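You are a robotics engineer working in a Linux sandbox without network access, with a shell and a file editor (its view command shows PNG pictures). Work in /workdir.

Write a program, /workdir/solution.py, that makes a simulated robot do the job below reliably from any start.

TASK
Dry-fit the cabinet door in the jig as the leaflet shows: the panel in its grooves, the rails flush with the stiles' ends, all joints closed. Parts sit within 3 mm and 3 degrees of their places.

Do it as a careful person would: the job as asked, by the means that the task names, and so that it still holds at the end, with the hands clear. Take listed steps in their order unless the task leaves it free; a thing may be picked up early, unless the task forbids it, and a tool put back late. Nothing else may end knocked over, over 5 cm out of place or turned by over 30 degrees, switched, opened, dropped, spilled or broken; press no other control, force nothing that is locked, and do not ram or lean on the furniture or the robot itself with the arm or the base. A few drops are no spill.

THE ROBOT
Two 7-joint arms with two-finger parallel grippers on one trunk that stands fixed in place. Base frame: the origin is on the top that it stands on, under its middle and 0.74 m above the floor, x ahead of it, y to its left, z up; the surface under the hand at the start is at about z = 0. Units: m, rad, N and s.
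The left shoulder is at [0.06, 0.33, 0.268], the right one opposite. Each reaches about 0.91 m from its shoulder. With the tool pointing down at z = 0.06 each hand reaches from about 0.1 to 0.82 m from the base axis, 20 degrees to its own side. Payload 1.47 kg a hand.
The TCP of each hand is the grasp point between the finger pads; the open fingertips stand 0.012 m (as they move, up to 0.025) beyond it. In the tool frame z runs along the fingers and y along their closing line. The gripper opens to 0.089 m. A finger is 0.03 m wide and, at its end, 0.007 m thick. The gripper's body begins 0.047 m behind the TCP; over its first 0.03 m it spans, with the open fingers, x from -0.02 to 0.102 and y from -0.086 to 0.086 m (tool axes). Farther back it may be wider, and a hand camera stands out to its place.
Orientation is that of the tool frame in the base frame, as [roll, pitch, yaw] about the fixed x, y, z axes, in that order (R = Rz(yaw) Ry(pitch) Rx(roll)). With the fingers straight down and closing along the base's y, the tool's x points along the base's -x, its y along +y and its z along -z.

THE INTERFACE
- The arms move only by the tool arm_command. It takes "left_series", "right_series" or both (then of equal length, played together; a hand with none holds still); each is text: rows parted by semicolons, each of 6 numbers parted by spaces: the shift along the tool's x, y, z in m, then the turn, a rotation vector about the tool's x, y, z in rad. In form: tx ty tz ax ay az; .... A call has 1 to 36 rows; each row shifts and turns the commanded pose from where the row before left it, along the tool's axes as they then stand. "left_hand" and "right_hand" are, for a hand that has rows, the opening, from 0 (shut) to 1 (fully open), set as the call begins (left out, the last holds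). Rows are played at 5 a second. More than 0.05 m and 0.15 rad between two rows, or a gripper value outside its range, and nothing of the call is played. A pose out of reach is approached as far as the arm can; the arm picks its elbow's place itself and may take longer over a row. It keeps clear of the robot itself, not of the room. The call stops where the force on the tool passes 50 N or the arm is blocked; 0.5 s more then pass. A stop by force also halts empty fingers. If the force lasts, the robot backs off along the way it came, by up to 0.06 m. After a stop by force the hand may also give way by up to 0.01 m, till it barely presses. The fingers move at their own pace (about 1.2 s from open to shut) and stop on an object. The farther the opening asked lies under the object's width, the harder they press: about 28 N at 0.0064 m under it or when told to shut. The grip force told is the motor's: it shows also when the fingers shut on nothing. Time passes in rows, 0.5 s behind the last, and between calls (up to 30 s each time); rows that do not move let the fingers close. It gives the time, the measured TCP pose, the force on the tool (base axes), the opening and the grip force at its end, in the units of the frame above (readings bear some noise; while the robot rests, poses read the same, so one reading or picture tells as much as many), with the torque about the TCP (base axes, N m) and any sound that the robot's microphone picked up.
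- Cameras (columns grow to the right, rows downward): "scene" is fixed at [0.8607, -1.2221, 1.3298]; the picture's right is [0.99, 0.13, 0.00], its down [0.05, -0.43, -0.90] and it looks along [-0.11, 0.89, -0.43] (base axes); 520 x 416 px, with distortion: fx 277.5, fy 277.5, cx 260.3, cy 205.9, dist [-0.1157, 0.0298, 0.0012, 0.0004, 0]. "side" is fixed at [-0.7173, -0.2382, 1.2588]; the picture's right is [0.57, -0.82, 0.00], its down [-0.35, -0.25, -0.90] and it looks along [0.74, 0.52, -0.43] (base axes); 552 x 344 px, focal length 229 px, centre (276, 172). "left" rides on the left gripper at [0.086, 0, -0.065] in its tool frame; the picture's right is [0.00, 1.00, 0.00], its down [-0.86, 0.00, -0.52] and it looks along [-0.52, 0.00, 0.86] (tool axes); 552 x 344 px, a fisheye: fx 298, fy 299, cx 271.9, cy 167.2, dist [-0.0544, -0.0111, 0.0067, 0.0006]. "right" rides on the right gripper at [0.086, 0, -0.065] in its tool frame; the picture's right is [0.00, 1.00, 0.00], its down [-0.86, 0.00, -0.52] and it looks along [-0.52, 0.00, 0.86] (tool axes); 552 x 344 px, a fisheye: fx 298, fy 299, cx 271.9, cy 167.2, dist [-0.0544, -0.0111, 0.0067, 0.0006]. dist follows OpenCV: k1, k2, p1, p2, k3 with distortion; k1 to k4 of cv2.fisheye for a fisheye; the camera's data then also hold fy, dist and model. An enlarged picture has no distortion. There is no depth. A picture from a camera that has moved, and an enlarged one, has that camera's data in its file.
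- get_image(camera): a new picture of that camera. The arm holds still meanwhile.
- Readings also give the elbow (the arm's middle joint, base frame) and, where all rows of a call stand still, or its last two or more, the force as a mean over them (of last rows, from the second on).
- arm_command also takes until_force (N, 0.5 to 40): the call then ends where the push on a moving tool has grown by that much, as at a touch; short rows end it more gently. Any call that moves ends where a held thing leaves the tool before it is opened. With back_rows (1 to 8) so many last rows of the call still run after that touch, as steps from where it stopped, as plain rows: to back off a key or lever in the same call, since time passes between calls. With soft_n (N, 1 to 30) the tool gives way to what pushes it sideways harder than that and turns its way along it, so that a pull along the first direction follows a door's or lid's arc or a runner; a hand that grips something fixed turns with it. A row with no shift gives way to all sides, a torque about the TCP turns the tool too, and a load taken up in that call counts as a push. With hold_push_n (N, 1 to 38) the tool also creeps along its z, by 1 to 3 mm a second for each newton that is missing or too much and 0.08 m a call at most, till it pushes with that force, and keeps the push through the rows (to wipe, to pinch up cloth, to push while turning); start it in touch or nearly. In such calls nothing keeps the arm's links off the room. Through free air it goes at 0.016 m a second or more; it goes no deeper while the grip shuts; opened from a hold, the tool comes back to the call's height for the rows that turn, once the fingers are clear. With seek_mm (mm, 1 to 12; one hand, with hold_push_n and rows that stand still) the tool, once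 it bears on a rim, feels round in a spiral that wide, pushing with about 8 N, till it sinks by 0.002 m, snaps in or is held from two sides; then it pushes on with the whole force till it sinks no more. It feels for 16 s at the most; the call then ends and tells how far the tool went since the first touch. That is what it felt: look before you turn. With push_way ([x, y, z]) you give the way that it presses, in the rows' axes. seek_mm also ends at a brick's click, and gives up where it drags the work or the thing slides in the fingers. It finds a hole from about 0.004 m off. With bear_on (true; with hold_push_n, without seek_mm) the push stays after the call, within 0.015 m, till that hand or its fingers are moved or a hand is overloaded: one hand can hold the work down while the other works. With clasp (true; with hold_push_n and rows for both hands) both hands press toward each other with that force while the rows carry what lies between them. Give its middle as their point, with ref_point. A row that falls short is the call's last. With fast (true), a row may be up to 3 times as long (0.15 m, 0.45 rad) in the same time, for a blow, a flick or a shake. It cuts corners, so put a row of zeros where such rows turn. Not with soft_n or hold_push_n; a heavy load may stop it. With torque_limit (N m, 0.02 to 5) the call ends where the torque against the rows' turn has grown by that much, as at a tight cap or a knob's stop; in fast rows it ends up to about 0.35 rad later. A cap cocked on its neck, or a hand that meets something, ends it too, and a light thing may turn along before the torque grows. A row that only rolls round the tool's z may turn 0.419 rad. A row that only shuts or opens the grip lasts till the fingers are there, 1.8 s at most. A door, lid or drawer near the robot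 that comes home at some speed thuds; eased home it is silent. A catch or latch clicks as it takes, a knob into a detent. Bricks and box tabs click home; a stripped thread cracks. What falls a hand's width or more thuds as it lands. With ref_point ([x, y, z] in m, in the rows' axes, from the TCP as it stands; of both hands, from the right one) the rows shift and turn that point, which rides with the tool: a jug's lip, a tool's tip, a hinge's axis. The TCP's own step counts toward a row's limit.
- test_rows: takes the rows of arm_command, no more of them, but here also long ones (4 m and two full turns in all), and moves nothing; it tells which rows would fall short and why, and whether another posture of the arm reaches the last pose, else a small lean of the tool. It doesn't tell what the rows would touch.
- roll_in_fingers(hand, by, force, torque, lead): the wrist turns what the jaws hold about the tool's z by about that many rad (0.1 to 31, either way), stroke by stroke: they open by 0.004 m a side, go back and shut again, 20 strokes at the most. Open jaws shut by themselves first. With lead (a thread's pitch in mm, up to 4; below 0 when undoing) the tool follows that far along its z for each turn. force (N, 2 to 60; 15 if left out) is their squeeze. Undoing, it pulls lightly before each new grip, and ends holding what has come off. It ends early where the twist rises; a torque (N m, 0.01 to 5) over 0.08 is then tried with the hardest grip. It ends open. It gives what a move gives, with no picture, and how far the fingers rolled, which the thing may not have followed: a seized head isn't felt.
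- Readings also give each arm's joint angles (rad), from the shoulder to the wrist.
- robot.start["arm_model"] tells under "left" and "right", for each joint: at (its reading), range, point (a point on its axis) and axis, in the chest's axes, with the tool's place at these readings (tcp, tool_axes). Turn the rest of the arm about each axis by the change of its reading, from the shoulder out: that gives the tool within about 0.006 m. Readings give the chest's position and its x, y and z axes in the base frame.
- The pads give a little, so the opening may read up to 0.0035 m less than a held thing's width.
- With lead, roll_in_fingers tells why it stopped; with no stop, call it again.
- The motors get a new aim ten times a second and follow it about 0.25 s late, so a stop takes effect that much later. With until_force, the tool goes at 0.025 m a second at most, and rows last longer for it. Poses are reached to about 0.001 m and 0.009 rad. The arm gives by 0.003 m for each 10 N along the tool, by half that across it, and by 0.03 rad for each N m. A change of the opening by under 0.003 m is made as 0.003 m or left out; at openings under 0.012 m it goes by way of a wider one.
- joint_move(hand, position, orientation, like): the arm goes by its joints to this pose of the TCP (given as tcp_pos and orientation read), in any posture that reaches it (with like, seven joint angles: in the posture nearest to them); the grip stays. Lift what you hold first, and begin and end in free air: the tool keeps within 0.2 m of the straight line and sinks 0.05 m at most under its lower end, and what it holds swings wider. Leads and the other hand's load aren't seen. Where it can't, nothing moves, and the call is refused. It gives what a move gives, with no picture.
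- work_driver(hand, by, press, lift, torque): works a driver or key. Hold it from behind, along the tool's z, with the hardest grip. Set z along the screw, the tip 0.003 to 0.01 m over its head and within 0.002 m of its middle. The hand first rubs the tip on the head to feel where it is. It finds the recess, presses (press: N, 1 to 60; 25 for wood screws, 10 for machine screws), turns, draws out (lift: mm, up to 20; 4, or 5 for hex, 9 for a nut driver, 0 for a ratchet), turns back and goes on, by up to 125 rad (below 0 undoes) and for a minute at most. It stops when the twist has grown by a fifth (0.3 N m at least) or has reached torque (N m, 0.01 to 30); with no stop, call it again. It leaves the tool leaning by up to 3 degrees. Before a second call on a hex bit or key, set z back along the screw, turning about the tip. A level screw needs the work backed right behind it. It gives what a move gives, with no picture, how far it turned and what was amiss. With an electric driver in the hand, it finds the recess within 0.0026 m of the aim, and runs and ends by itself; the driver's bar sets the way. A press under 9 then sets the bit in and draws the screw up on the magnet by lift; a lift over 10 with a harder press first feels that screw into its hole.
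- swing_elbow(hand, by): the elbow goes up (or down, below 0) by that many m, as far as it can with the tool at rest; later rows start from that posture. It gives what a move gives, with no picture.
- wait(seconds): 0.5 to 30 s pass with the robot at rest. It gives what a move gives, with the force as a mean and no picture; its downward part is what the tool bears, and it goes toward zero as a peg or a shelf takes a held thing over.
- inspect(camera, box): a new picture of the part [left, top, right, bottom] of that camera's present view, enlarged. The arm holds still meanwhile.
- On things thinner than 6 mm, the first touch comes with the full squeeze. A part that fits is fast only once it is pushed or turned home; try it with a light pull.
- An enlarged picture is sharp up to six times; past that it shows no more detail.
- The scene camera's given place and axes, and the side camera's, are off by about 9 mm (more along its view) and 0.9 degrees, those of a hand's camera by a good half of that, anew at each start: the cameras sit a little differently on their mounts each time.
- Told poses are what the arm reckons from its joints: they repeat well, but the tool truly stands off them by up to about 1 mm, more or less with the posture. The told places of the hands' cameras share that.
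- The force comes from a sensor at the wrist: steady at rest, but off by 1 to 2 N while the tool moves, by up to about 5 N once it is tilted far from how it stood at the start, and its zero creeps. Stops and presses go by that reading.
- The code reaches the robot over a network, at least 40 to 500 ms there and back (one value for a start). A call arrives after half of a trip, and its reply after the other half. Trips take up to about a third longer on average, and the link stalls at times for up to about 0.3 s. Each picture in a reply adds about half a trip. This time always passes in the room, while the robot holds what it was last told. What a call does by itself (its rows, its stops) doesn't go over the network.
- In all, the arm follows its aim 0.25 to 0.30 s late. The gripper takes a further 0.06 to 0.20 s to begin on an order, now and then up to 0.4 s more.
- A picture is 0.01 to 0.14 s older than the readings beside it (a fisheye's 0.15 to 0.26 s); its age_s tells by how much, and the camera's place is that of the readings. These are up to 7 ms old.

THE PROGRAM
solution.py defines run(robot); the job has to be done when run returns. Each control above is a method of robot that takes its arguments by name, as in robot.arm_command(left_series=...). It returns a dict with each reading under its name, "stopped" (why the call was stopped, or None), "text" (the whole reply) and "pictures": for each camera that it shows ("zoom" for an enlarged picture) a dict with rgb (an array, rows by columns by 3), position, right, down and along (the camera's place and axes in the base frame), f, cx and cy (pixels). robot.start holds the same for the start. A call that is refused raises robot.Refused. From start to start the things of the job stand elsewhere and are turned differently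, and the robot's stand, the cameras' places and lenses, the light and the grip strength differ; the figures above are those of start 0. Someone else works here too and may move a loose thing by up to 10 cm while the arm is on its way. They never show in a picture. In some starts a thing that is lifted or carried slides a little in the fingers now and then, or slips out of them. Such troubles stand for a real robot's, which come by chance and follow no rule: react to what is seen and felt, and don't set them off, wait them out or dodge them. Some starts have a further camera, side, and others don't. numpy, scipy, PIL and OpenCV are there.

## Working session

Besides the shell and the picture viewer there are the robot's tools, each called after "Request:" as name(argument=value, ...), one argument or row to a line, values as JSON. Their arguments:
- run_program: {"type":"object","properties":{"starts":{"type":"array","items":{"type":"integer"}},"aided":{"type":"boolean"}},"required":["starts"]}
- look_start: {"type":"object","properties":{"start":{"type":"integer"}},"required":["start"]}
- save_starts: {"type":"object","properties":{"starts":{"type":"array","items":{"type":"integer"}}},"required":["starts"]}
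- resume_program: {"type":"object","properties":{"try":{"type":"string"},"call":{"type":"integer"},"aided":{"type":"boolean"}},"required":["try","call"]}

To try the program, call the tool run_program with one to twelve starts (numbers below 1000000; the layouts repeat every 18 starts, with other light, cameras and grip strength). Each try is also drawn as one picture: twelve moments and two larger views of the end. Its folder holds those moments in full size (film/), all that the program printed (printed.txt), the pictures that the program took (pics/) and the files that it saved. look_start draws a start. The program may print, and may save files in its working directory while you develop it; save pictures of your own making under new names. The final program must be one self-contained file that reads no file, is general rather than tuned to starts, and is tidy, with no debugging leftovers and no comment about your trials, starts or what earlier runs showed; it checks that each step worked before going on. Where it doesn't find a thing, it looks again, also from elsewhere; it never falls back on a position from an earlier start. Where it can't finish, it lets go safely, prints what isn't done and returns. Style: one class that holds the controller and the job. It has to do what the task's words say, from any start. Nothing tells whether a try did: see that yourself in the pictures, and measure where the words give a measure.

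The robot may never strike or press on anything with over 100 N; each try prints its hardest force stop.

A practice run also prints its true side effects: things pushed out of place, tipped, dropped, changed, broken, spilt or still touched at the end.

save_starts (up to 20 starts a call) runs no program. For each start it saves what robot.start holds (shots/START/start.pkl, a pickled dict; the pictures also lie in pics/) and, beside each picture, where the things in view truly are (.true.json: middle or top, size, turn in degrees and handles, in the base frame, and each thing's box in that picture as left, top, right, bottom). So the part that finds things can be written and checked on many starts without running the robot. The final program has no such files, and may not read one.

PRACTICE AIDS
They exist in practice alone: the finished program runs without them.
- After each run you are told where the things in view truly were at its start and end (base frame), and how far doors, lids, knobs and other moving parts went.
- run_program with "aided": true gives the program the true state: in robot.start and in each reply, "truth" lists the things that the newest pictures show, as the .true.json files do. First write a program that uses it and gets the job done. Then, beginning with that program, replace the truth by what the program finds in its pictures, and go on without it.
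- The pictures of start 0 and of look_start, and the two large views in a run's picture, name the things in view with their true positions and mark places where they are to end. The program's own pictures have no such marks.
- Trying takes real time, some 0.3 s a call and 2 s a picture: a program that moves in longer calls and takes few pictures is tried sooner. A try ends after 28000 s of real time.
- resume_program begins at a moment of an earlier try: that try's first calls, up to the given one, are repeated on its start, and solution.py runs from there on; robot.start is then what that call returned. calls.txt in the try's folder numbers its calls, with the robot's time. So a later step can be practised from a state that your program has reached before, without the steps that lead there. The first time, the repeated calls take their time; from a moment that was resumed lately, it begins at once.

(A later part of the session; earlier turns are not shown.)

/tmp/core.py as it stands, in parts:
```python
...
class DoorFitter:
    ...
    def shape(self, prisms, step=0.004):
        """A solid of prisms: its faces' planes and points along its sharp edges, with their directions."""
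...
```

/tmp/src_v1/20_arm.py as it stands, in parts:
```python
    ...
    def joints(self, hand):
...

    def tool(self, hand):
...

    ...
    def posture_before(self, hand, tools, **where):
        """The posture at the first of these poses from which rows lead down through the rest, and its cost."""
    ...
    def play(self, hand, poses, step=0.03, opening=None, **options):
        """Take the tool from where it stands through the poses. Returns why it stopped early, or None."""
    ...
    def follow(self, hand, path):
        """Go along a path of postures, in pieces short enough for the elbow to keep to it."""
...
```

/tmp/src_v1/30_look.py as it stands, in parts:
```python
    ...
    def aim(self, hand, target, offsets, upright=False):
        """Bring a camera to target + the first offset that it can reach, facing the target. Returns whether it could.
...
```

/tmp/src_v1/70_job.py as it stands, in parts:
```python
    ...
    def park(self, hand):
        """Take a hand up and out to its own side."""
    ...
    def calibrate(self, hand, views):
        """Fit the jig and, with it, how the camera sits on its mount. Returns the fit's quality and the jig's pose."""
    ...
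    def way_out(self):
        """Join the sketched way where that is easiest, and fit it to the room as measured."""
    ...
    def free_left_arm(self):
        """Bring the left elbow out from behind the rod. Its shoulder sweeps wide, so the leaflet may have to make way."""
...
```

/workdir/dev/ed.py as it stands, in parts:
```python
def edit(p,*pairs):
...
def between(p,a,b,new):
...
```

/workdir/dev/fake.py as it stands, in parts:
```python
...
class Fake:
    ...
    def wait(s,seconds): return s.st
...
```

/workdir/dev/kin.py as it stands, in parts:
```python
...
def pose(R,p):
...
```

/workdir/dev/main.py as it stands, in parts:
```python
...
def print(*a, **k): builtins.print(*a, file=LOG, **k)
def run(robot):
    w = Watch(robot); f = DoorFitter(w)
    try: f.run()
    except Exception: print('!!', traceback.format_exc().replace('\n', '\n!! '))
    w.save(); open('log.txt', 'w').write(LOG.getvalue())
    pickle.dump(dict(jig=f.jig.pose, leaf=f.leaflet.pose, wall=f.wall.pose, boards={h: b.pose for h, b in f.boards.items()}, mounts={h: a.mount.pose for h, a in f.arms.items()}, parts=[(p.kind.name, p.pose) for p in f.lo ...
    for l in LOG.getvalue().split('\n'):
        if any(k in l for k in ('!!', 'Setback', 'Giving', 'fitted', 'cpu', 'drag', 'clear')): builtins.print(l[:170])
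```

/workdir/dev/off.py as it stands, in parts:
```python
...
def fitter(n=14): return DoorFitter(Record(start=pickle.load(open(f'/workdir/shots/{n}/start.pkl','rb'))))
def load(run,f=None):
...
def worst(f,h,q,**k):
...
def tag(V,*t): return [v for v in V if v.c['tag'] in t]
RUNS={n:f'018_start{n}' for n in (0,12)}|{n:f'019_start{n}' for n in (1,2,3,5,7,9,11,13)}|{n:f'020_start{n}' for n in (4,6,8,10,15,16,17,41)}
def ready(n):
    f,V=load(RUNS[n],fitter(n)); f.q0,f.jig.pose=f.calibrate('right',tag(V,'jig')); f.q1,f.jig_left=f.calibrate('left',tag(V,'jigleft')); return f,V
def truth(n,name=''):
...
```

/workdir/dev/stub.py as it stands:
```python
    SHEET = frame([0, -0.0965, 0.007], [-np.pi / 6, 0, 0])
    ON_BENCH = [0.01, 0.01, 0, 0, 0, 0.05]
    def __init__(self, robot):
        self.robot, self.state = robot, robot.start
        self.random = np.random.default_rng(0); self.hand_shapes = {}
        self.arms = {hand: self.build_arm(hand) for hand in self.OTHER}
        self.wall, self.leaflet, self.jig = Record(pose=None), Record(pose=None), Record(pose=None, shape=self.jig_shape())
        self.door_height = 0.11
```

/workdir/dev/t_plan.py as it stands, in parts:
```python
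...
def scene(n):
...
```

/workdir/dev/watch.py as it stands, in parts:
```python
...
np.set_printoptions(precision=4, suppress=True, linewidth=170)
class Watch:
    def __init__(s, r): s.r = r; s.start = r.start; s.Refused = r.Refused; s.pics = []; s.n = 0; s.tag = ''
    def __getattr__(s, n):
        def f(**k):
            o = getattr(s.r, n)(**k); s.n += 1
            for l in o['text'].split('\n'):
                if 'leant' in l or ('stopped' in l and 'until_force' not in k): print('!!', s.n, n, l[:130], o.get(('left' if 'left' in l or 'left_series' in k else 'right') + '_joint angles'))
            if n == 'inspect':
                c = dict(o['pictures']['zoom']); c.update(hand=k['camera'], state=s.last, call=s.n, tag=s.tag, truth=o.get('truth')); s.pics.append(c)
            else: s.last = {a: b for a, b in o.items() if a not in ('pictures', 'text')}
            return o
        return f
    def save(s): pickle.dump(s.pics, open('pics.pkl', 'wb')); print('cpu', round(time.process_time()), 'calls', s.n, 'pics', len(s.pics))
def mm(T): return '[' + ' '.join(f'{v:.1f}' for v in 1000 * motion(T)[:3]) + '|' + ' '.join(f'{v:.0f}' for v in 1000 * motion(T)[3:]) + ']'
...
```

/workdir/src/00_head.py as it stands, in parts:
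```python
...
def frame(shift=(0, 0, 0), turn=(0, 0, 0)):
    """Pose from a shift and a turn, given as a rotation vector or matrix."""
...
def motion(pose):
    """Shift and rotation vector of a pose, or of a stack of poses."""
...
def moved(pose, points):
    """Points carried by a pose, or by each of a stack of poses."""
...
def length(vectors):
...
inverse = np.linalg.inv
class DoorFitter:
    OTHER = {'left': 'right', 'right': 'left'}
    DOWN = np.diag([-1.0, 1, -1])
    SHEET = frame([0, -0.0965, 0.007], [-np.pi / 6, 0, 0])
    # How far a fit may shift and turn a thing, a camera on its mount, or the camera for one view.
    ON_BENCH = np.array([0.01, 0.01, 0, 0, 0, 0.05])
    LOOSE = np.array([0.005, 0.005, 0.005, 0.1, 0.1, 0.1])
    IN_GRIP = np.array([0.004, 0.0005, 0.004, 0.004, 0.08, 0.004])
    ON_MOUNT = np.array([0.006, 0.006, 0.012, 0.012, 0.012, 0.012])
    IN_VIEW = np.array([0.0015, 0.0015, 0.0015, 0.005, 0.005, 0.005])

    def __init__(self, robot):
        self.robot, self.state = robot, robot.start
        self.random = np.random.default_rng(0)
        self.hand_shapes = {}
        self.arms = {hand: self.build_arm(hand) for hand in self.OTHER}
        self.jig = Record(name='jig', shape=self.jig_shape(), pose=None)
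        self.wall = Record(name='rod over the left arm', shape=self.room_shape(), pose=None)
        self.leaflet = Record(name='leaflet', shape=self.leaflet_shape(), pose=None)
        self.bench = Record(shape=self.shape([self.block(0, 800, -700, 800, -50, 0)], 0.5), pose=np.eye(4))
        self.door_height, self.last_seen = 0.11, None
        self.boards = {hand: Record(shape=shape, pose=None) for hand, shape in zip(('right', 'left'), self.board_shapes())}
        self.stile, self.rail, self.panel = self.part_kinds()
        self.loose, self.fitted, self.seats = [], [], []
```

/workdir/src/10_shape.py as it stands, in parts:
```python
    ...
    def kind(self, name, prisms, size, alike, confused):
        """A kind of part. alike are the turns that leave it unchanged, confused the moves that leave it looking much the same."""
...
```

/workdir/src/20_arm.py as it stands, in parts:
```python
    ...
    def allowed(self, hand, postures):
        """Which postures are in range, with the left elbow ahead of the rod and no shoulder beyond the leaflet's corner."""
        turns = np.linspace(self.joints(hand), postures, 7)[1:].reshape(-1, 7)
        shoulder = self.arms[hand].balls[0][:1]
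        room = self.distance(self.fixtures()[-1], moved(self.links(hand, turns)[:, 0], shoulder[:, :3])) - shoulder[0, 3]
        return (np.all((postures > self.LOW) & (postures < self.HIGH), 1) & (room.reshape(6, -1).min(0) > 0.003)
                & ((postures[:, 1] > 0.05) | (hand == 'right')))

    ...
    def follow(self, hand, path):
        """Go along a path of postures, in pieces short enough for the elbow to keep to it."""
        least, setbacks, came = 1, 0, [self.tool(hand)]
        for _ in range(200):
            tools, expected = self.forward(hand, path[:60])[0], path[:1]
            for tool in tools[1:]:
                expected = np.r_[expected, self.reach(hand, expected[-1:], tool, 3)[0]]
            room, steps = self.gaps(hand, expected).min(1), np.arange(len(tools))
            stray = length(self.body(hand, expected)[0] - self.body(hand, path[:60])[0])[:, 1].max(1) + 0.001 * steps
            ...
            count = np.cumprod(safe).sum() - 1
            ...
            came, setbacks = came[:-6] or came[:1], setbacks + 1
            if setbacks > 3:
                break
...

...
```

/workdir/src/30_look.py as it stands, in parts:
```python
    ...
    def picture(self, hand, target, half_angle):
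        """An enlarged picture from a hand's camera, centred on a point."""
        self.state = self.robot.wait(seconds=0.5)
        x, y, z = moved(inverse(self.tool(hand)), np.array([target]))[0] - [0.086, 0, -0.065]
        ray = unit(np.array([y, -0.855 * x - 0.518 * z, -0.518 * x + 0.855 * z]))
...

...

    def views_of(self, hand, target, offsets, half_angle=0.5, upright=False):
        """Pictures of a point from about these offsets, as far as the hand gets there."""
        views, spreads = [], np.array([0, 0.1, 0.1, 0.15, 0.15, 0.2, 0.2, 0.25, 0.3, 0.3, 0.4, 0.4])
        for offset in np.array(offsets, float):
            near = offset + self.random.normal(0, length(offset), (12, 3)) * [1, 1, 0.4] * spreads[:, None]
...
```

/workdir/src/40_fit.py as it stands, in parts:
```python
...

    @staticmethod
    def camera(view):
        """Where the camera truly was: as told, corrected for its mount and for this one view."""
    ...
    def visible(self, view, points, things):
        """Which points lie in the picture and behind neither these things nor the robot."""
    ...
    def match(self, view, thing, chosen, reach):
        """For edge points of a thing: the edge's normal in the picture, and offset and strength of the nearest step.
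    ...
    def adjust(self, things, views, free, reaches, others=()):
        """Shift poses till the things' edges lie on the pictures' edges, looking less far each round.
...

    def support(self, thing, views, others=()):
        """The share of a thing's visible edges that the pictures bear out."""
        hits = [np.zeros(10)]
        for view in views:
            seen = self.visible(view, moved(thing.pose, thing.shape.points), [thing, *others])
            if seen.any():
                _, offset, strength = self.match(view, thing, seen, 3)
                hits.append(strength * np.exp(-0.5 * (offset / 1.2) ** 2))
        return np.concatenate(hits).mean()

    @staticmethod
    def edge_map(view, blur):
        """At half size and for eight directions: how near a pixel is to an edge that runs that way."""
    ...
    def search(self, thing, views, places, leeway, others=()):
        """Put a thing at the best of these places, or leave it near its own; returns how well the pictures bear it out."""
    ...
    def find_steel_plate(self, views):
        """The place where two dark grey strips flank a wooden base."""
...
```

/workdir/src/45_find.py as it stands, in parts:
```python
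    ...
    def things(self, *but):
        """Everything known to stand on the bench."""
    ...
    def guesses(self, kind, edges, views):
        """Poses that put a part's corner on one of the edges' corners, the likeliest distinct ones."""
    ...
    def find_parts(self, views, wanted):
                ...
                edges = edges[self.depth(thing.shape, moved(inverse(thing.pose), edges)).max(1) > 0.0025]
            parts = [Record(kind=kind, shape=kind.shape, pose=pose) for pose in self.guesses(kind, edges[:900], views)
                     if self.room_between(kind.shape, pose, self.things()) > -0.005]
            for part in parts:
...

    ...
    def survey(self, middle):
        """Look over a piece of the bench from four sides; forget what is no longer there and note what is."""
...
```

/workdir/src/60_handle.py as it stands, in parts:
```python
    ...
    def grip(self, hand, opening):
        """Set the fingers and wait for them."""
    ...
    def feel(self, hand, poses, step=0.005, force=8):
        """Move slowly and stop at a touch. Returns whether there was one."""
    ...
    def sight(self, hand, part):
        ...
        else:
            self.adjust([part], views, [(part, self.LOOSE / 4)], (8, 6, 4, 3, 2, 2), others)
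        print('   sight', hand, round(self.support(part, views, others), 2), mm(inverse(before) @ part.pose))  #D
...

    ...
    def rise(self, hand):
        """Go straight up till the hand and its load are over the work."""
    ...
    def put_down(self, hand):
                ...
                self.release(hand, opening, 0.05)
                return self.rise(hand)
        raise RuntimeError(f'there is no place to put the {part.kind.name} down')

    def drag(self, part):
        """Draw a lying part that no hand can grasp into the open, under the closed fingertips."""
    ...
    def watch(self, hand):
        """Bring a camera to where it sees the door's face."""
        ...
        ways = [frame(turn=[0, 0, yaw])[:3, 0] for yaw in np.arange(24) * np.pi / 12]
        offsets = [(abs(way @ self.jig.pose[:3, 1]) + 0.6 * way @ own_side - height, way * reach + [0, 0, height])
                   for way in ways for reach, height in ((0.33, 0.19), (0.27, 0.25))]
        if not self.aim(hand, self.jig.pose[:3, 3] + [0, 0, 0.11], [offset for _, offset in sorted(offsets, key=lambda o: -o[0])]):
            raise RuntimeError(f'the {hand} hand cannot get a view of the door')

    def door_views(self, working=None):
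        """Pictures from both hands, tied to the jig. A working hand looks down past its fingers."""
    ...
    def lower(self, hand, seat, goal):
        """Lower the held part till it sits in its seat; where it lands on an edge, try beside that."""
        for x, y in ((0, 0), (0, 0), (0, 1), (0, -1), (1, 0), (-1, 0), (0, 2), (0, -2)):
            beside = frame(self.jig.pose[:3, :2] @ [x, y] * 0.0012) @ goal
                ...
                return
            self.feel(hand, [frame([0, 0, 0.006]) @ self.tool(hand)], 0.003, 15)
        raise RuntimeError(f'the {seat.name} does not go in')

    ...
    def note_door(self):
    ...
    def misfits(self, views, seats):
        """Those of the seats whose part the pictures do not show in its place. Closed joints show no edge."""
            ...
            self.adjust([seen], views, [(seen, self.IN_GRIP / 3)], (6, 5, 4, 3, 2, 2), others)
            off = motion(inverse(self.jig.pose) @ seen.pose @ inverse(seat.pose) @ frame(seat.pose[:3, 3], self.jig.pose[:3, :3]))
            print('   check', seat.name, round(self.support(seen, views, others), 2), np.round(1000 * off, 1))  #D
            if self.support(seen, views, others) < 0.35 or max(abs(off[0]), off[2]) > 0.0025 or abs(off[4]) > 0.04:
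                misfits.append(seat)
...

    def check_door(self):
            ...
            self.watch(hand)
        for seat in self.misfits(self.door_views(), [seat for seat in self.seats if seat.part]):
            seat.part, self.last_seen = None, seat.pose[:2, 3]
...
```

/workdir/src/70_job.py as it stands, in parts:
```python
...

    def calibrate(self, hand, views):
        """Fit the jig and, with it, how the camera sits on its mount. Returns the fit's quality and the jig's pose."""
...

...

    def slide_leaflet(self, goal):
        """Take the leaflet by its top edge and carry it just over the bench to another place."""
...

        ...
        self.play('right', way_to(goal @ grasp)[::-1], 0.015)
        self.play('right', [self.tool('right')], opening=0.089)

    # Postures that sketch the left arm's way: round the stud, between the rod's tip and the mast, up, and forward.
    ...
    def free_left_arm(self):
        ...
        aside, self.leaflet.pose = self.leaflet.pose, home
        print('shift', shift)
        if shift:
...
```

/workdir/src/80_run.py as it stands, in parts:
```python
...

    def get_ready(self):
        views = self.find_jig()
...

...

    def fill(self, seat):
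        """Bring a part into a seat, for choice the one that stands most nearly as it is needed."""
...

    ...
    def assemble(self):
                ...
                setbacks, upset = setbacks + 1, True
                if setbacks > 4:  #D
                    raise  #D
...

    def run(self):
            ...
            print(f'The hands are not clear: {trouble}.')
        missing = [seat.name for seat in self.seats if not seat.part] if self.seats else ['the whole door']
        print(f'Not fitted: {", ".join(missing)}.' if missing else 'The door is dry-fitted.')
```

```bash
cd /workdir && cat > /tmp/a.py <<'E'
from off import *
np.set_printoptions(precision=3,suppress=True,linewidth=200)
for n in (0,5):
    f=fitter(n); S=pickle.load(open(f'runs/023_start{n}/scene.pkl','rb')); f.jig.pose,f.leaflet.pose,f.wall.pose=S['jig'],S['leaf'],S['wall']
    f.state=dict(pickle.load(open(f'runs/023_start{n}/pics.pkl','rb'))[-1]['state']); f.travel=lambda h,q:f.state.update({h+'_joint angles':q}); f.park('right')
    print(n,motion(S['leaf']),motion(S['wall']),f.joints('right'),worst(f,'right',f.joints('right')))
    home=f.leaflet.pose
    for sh in (0,.04,.06,.08,.1):
        f.leaflet.pose=home@frame([-sh,0,0]); out=[]
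        for along,lean,roll in itertools.product((0,.03,-.03),(0,.3,-.3),(0,np.pi)):
            T=f.leaflet.pose@f.SHEET@frame([along,0.001,0.287],[0,np.pi+lean,0])@frame(turn=[0,0,roll])
            q,c=f.posture_before('right',[frame([0.03,0,0.09])@T,frame([-0.006,0,0.04])@T,T])
            if q is not None: out.append((c,q))
        print(sh,len(out),out and min(out,key=lambda o:o[0]))
E
dev/py /tmp/a.py; grep -h shift runs/01[89]*/printed.txt runs/020*/printed.txt | tr '\n' ' '; cat dev/lay.py
```

```text
0 [ 0.199  0.039  0.    -0.     0.     1.402] [-0.003  0.52   0.    -0.    -0.    -0.   ] [-0.298 -0.242  0.     2.03  -0.     1.353 -2.24 ] [(2, 'rod', 0.06), (2, 'head', 0.06)]
0 7 (np.float64(0.39937467015220846), array([ 1.662, -0.415, -0.114,  2.249, -0.659,  1.136,  0.303]))
0.04 7 (np.float64(0.5013595939766287), array([ 1.679, -0.308, -0.096,  2.084, -0.545,  1.487,  0.268]))
0.06 13 (np.float64(0.7901561361859732), array([ 2.218, -0.436, -0.502,  2.12 , -0.689,  1.621,  0.414]))
0.08 0 []
0.1 0 []
5 [ 0.173  0.038  0.    -0.    -0.     1.537] [ 0.001  0.522  0.    -0.    -0.    -0.006] [-0.298 -0.242 -0.     2.03  -0.     1.353 -2.24 ] [(2, 'rod', 0.06), (2, 'head', 0.06)]
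0 8 (np.float64(5.996415530702704), array([ 2.004, -0.264, -0.327,  2.032, -0.604,  1.472,  0.25 ]))
0.04 8 (np.float64(7.407464895756238), array([ 2.009, -0.404, -0.297,  2.147, -0.628,  1.517,  0.282]))
0.06 8 (np.float64(5.116543846354792), array([ 2.015, -0.684, -0.227,  2.34 , -0.64 ,  1.641,  0.321]))
0.08 0 []
0.1 0 []
shift 0.07 shift 0.0 shift 0.05 shift 0.05 shift 0.06 shift 0.04 shift 0.01 shift 0.08 shift 0.07 shift 0.05 shift 0.02 shift 0.0 shift 0.02 shift 0.0 shift 0.09 shift 0.07 shift 0.09 shift 0.06 shift 0.07 LEAF={0:(.197,.043,80),1:(.19,.045,98),2:(.184,-.006,93),4:(.206,.033,92),5:(.174,.041,89),6:(.165,.003,87),7:(.169,.016,88),8:(.208,.033,89),9:(.197,.014,92),10:(.206,-.017,86),12:(.196,-.036,81),14:(.186,-.047,86),16:(.177,-.046,87),17:(.198,.042,88)}
```

```bash
cd /workdir && dev/py - <<'E'
from ed import *
edit('src/20_arm.py',("np.linspace(self.joints(hand), postures, 7)[1:].reshape(-1, 7)","np.linspace(self.joints(hand), postures, 7).reshape(-1, 7)"),
('''        return (np.all((postures > self.LOW) & (postures < self.HIGH), 1) & (room.reshape(6, -1).min(0) > 0.003)
                & ((postures[:, 1] > 0.05) | (hand == 'right')))''','''        return (np.all((postures > self.LOW) & (postures < self.HIGH), 1) & ((postures[:, 1] > 0.05) | (hand == 'right'))
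                & (room.reshape(7, -1).min(0) > min(0.003, room[0, 0] - 0.003)))'''))
between('src/40_fit.py',"    def support(","    @staticmethod\n    def edge_map",'''    def support(self, thing, views, others=()):
        """The share of a thing's visible edges that the pictures bear out; short edges count for more than their length."""
        hits, counts = np.zeros(3), np.full(3, 2.0)
        for view in views:
            seen = self.visible(view, moved(thing.pose, thing.shape.points), [thing, *others])
            if seen.any():
                _, offset, strength = self.match(view, thing, seen, 3)
                hits += strength * np.exp(-0.5 * (offset / 1.2) ** 2) @ thing.shape.ways[seen] ** 2
                counts += np.sum(thing.shape.ways[seen] ** 2, 0)
        return np.average(hits / counts, weights=np.sqrt(counts - 1.9))

''')
edit('src/60_handle.py',("[(part, self.LOOSE / 4)]","[(part, self.AT_HAND)]"),
("            off = motion(inverse(self.jig.pose) @ seen.pose @ inverse(seat.pose) @ frame(seat.pose[:3, 3], self.jig.pose[:3, :3]))\n",
 "            along, _, up = (moved(seen.pose - seat.pose, shape.corners) @ self.jig.pose[:3, :3]).T\n"),
("np.round(1000 * off, 1))  #D","mm(inverse(seat.pose) @ seen.pose))  #D"),
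("max(abs(off[0]), off[2]) > 0.0025 or abs(off[4]) > 0.04:","abs(along.mean()) > 0.0022 or up.max() > 0.003:"),
('''        for seat in self.misfits(self.door_views(), [seat''','''        views = self.door_views()
        if self.support(self.jig, views, self.things(self.jig)) < 0.55:
            self.find_jig()
            self.lay_out_seats()
            self.watch('right')
            views = self.door_views()
        for seat in self.misfits(views, [seat'''),
('''        offsets = [(abs(way @ self.jig.pose[:3, 1]) + 0.6 * way @ own_side - height, way * reach + [0, 0, height])
                   for way in ways for reach, height in ((0.33, 0.19), (0.27, 0.25))]
        if not self.aim(hand, self.jig.pose[:3, 3] + [0, 0, 0.11], [offset for _, offset in sorted(offsets, key=lambda o: -o[0])]):
''','''        offsets = np.array([way * reach + [0, 0, height] for way in ways for reach, height in ((0.33, 0.19), (0.27, 0.25))])
        merits = np.abs(offsets @ self.change_of_view() @ self.jig.pose[:3, 1]) + 0.6 * offsets @ own_side
        if not self.aim(hand, self.jig.pose[:3, 3] + [0, 0, 0.11], offsets[np.argsort(-merits)]):
'''),
('''            self.feel(hand, [frame([0, 0, 0.006]) @ self.tool(hand)], 0.003, 15)
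''','''            self.rise(hand)
            self.relooks += 1
            self.watch(self.OTHER[hand])
'''),
("((0, 0), (0, 0), (0, 1), (0, -1), (1, 0), (-1, 0), (0, 2), (0, -2))","((0, 0), (0, 0), (0, 1), (0, -1), (1, 0), (-1, 0))"))
edit('src/30_look.py',("    def views_of(",'''    def change_of_view(self):
        """A turn about the vertical, so that each new look after a failure is from somewhere else."""
        return frame(turn=[0, 0, 0.55 * np.sin(1.9 * self.relooks)])[:3, :3]

    def views_of('''),("in np.array(offsets, float):","in np.array(offsets) @ self.change_of_view():"),
('''        self.state = self.robot.wait(seconds=0.5)
''','''        if self.state is not self.at_rest:
            self.state = self.at_rest = self.robot.wait(seconds=0.5)
'''))
edit('src/00_head.py',("    IN_GRIP =","    AT_HAND = np.array([0.001, 0.001, 0.001, 0.001, 0.001, 0.001])\n    IN_GRIP ="),
("        self.hand_shapes = {}\n","        self.hand_shapes, self.at_rest, self.relooks, self.bench_views = {}, None, 0, []\n"))
edit('src/45_find.py',("for pose in self.guesses(kind, edges[:900], views)\n","for pose in guesses\n"),
("            parts = [Record(kind","            guesses = self.guesses(kind, edges[:900], views) + [seat.pose for seat in self.seats if seat.kind is kind]\n            parts = [Record(kind"))
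between('src/70_job.py',"    def calibrate(","    def slide_leaflet",'''    def calibrate(self, hand, guess=None):
        """See the jig from all round, which also shows how the camera sits on its mount. Returns the jig's pose."""
        mount, jig, fits = self.arms[hand].mount, Record(shape=self.jig.shape), []
        side, middle = 1 if hand == 'left' else -1, (0.49, 0.03) if guess is None else guess[:2, 3]
        views = self.views_of(hand, [*middle, 0.03], upright=True, offsets=[
            (-0.14, 0, 0.39), (0.01, -0.12 * side, 0.37), (0.17, 0.03 * side, 0.36), (0.01, 0.23 * side, 0.35)])
        guess = self.find_steel_plate(views) if guess is None else guess
        for shift, first in itertools.product((0, 0.02, -0.02), (0, 5)):
            jig.pose, mount.pose = guess @ frame([shift, 0, 0]), np.eye(4)
            self.adjust([jig], views, [(jig, self.ON_BENCH), (mount, self.ON_MOUNT)],
                        (20, 16, 16, 12, 12, 8, 8, 8, 6, 6, 4, 4, 3, 2, 2)[first:])
            fits.append((self.support(jig, views, self.fitted), jig.pose, mount.pose))
        quality, pose, mount.pose = max(fits, key=lambda fit: fit[0])
        print('calibrate', hand, round(quality, 2), motion(pose)[[0, 1, 5]])  #D
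        if quality < 0.55:
            raise RuntimeError(f'the {hand} camera does not show the jig')
        self.bench_views = views
        return pose

    def find_jig(self):
        self.jig.pose = self.calibrate('right')

    def find_leaflet(self):
        views = self.views_of('right', [0.19, 0, 0.14], [(0.33, -0.35, 0.33), (0.45, -0.1, 0.33)])
        places = self.places(np.arange(0.12, 0.27, 0.006), np.arange(-0.13, 0.13, 0.008), np.arange(1.25, 1.9, 0.03))
        self.find(self.leaflet, views, places, [self.jig])
        self.bench_views = self.bench_views[:4] + views

    def find_wall(self):
        views = self.views_of('right', [0, 0.38, 0.47], [(0.42, -0.36, 0.19), (0.3, -0.5, 0.15)])
        views += self.views_of('right', [0.58, -0.42, 0], [(-0.1, 0.1, 0.45)], half_angle=0.57)
        places = self.places(np.arange(-0.08, 0.08, 0.008), np.arange(0.38, 0.68, 0.008), np.arange(-0.1, 0.1, 0.012))
        self.find(self.wall, self.bench_views + views, places, [self.jig, self.leaflet])

    def find(self, thing, views, places, others):
        seen = Record(shape=thing.shape, pose=None)
        quality = self.search(seen, views, places, self.ON_BENCH, others)
        print('find', thing.name, round(quality, 2), motion(seen.pose)[[0, 1, 5]])  #D
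        if quality < 0.4:
            raise RuntimeError(f'the pictures do not show the {thing.name}')
        thing.pose = seen.pose

''')
edit('src/70_job.py',('''        self.play('right', [self.tool('right')], opening=0.089)
''','''        self.grip('right', 0.089)
        self.persist(self.find_leaflet)
        if length(moved(self.leaflet.pose - goal, self.leaflet.shape.corners)).max() > 0.02:
            raise RuntimeError('the leaflet did not come along')
'''))
between('src/70_job.py',"        print('shift', shift)",None,'''        print('shift', shift)  #D
        if shift:
            self.persist(self.slide_leaflet, aside)
            self.park('right')
        self.follow('left', self.way_out())
        self.park('left')
        if shift:
            self.persist(self.slide_leaflet, home)
''')
between('src/80_run.py',"    def get_ready","    def fill",'''    def persist(self, step, *arguments):
        """Take a step, three times at most."""
        for tries_left in (2, 1, 0):
            try:
                return step(*arguments)
            except RuntimeError as trouble:
                if not tries_left:
                    raise
                print(f'Setback: {trouble}.')
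                self.relooks += 1

    def get_ready(self):
        for step in (self.find_jig, self.find_leaflet, self.find_wall):
            self.persist(step)
        if self.joints('left')[1] < 0.05:
            self.free_left_arm()
        for hand in self.arms:
            self.park(hand)
        self.persist(self.calibrate, 'left', self.jig.pose)

    def lay_out_seats(self):
        for seat in self.seats:
            seat.pose = self.jig.pose @ seat.in_jig
            if seat.part:
                seat.part.pose = seat.pose

''')
edit('src/80_run.py',(" if self.seats else ['the whole door']",""),("setbacks > 4:","setbacks > 3:"))
edit('src/00_head.py',("        self.loose, self.fitted, self.seats = [], [], []\n",'''        self.loose, self.fitted = [], []
        # The parts' places in the leaflet's order, and the heights over them at which a part is lined up.
        seats = [('bottom stile', self.stile, frame([0, 0, 0.0485]), [0.095]),
                 ('first rail', self.rail, frame([0.0918, 0, 0.115]), [0.048, 0.014]),
                 ('second rail', self.rail, frame([-0.0918, 0, 0.115], [0, 0, np.pi]), [0.048, 0.014]),
                 ('panel', self.panel, frame([0, 0, 0.114]), [0.099]),
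                 ('top stile', self.stile, frame([0, 0, 0.1815], [np.pi, 0, 0]), [0.015])]
        self.seats = [Record(name=name, kind=kind, in_jig=pose, stages=stages, part=None) for name, kind, pose, stages in seats]
'''))
edit('dev/watch.py',("; s.pics.append(c)","; c['snap'] = snap(s.f); c['stack'] = [fr.name for fr in traceback.extract_stack()[-9:-2]]; s.pics.append(c); print(f'<{len(s.pics) - 1}>', end='')"),
("            o = getattr(s.r, n)(**k); s.n += 1\n","            assert s.n < MAX_CALLS\n            o = getattr(s.r, n)(**k); s.n += 1\n"),
("class Watch:",'''import traceback
MAX_CALLS = 1100
def pack(p): return p and {k: (v.name if k == 'kind' else vars(v) if k == 'grasp' else v) for k, v in vars(p).items() if k != 'shape'}
def snap(f): return dict(jig=f.jig.pose, leaf=f.leaflet.pose, wall=f.wall.pose, boards={h: b.pose for h, b in f.boards.items()}, arms={h: (a.mount.pose, a.rest, pack(a.load)) for h, a in f.arms.items()}, loose=[pack(p) for p in f.loose], seats=[pack(t.part) for t in f.seats])
def unsnap(f, S):
    def unpack(d): return d and Record(**{**d, 'kind': getattr(f, d['kind']), 'shape': getattr(f, d['kind']).shape, 'grasp': Record(**d.get('grasp', {}))})
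    f.jig.pose, f.leaflet.pose, f.wall.pose = S['jig'], S['leaf'], S['wall']; f.loose = [unpack(d) for d in S['loose']]
    for h, a in f.arms.items(): f.boards[h].pose = S['boards'][h]; a.mount.pose, a.rest, a.load = *S['arms'][h][:2], unpack(S['arms'][h][2])
    for t, d in zip(f.seats, S['seats']): t.part = unpack(d)
    f.note_door(); f.jig.pose is None or f.lay_out_seats()
class Watch:'''))
edit('dev/main.py',("f = DoorFitter(w)","f = w.f = DoorFitter(w)"))
between('dev/main.py',"    pickle.dump(","    for l in","    pickle.dump(dict(snap=snap(f), state=w.last), open('end.pkl', 'wb'))\n")
edit('dev/off.py',("def ready(n):\n    f,V=load(RUNS[n],fitter(n)); f.q0,f.jig.pose=f.calibrate('right',tag(V,'jig')); f.q1,f.jig_left=f.calibrate('left',tag(V,'jigleft')); return f,V",
"def ready(n):\n    f,V=load(RUNS[n],fitter(n)); f.views_of=lambda h,*a,**k:tag(V,'jig' if h=='right' else 'jigleft'); f.find_jig(); f.bv=f.bench_views; f.calibrate('left',f.jig.pose); f.lay_out_seats(); return f,V"))
open('dev/t_find.py','w').write('''from off import *
import core,io,builtins
np.set_printoptions(precision=3,suppress=True,linewidth=200)
for n in map(int,sys.argv[1:]):
    L=[]; core.print=lambda *a,**k:L.append(a)
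    f,V=ready(n); S,R=tag(V,'stiles'),tag(V,'rails'); f.bench_views=f.bv
    f.views_of=lambda *a,**k:tag(V,'leaf'); f.find_leaflet(); W=tag(V,'wall'); Q=[W[:2],W[2:]]; f.views_of=lambda *a,**k:Q.pop(0); f.find_wall()
    f.park=lambda h:0; f.views_of=lambda h,*a,**k:S if h=='right' else R
    f.survey((.49,.37)); f.survey((.5,-.25))
    T=[t['centre'] for t in truth(n)] or [[9,9,9]]
    print(n,*[a[2] for a in L[:4]],'B',*[f'{f.support(b,v,f.things(b)):.2f}' for b,v in zip(f.boards.values(),(S,R))],'false',L[4][2][:1],*[f'{p.kind.name[0]} {p.quality:.2f} e{min(99,length(np.array(T)-p.pose[:3,3]).min()*1000):.0f} |' for p in f.loose],flush=True)
''')
E
(dev/py dev/t_find.py 0 1 2 3 4 5 6 7 8 > /tmp/o1 2>&1 &  dev/py dev/t_find.py 9 10 11 12 13 15 16 17 41 > /tmp/o2 2>&1; wait); cat /tmp/o1 /tmp/o2
```

```text
0 0.83 0.82 0.78 0.72 B 0.72 0.63 false [0.36] p 0.84 e2 | r 0.80 e1 | r 0.70 e1 | s 0.90 e1 | s 0.87 e2 |
1 0.82 0.85 0.72 0.71 B 0.72 0.56 false [0.33] p 0.74 e2 | r 0.83 e1 | r 0.80 e1 | s 0.86 e1 | s 0.82 e1 |
2 0.8 0.77 0.7 0.56 B 0.73 0.56 false [0.3] p 0.73 e2 | r 0.68 e2 | r 0.69 e2 | s 0.85 e2 | s 0.75 e2 |
3 0.76 0.8 0.7 0.59 B 0.63 0.58 false [0.39] p 0.78 e99 | r 0.80 e99 | r 0.62 e99 | s 0.81 e99 | s 0.79 e99 |
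4 0.79 0.78 0.75 0.62 B 0.70 0.62 false [0.36] p 0.79 e2 | r 0.79 e2 | r 0.65 e2 | s 0.86 e2 | s 0.74 e2 |
5 0.75 0.77 0.71 0.6 B 0.67 0.56 false [0.3] p 0.73 e1 | r 0.72 e1 | r 0.70 e1 | s 0.80 e2 | s 0.66 e1 |
6 0.78 0.8 0.78 0.64 B 0.72 0.59 false [0.4] p 0.81 e1 | r 0.78 e1 | r 0.77 e1 | s 0.83 e2 | s 0.75 e1 |
7 0.8 0.79 0.78 0.69 B 0.72 0.56 false [0.33] p 0.81 e2 | r 0.79 e2 | r 0.78 e5 | s 0.87 e2 | s 0.76 e2 |
8 0.81 0.82 0.81 0.69 B 0.76 0.62 false [0.38] p 0.82 e1 | r 0.82 e1 | r 0.78 e1 | s 0.87 e1 | s 0.80 e1 |
9 0.84 0.82 0.78 0.69 B 0.73 0.58 false [0.28] p 0.82 e1 | r 0.79 e1 | r 0.74 e1 | s 0.86 e2 | s 0.81 e2 |
10 0.82 0.8 0.77 0.63 B 0.71 0.67 false [0.39] p 0.82 e1 | r 0.76 e1 | r 0.60 e9 | s 0.87 e1 | s 0.74 e9 |
11 0.84 0.81 0.72 0.69 B 0.71 0.54 false [0.46] p 0.81 e99 | r 0.71 e99 | r 0.69 e99 | s 0.89 e99 | s 0.87 e99 |
12 0.83 0.84 0.73 0.6 B 0.65 0.62 false [0.28] p 0.77 e1 | r 0.79 e1 | r 0.56 e1 | s 0.88 e2 | s 0.86 e2 |
13 0.81 0.78 0.76 0.73 B 0.69 0.55 false [0.4] p 0.76 e99 | r 0.76 e99 | r 0.74 e99 | s 0.88 e99 | s 0.86 e99 |
15 0.8 0.81 0.77 0.65 B 0.68 0.59 false [0.38] p 0.76 e99 | r 0.81 e99 | r 0.78 e99 | s 0.86 e99 | s 0.84 e99 |
16 0.83 0.75 0.76 0.76 B 0.75 0.60 false [0.34] p 0.75 e3 | r 0.76 e2 | r 0.72 e2 | s 0.88 e2 | s 0.80 e2 |
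17 0.79 0.81 0.69 0.6 B 0.71 0.61 false [0.26] p 0.80 e1 | r 0.76 e1 | r 0.76 e1 | s 0.84 e2 | s 0.80 e2 |
41 0.83 0.78 0.8 0.8 B 0.75 0.56 false [0.32] p 0.82 e3 | r 0.72 e3 | r 0.71 e2 | s 0.80 e2 | s 0.78 e1 |
```

```bash
cd /workdir && ls . src dev runs && wc -l src/*.py && cat dev/build
```

```text
.:
__pycache__
dev
pics
runs
shots
solution.py
src
start0
view

dev:
arm_nodes.npy
base0.py
build
coll.py
collect1.py
collect2.py
collect3.py
ctl.py
ctl2.py
ed.py
esc.py
fake.py
fitarm.py
fitjig.py
kin.py
lay.py
main.py
meas.py
mont.py
off.py
pics.py
pk.py
py
scenes
sil.py
stub.py
t_esc.py
t_esc2.py
t_fake.py
t_find.py
t_plan.py
tri.py
vis.py
watch.py

runs:
002_start0
003_start0
004_start0
005_start0
005_start1
005_start13
005_start2
005_start4
005_start6
006_start13
006_start3
008_start0
008_start11
008_start13
008_start14
008_start15
008_start3
008_start6
009_start14
010_start14
011_start14
012_start14
013_start14
016_start14
016_start37
016_start5
017_start14
018_start0
018_start12
019_start1
019_start11
019_start13
019_start2
019_start3
019_start5
019_start7
019_start9
020_start10
020_start14
020_start15
020_start16
020_start17
020_start4
020_start41
020_start6
020_start8
021_start12
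022_start12
023_start0
023_start14
023_start2
023_start5

src:
00_head.py
10_shape.py
20_arm.py
30_look.py
40_fit.py
45_find.py
50_grasp.py
60_handle.py
70_job.py
80_run.py
   78 src/00_head.py
  125 src/10_shape.py
  382 src/20_arm.py
   49 src/30_look.py
  179 src/40_fit.py
  180 src/45_find.py
  102 src/50_grasp.py
  278 src/60_handle.py
  119 src/70_job.py
   90 src/80_run.py
 1582 total
#!/bin/sh
cd /workdir && cat src/*.py dev/watch.py dev/${1:-main}.py > solution.py && python3 -m py_compile solution.py
```

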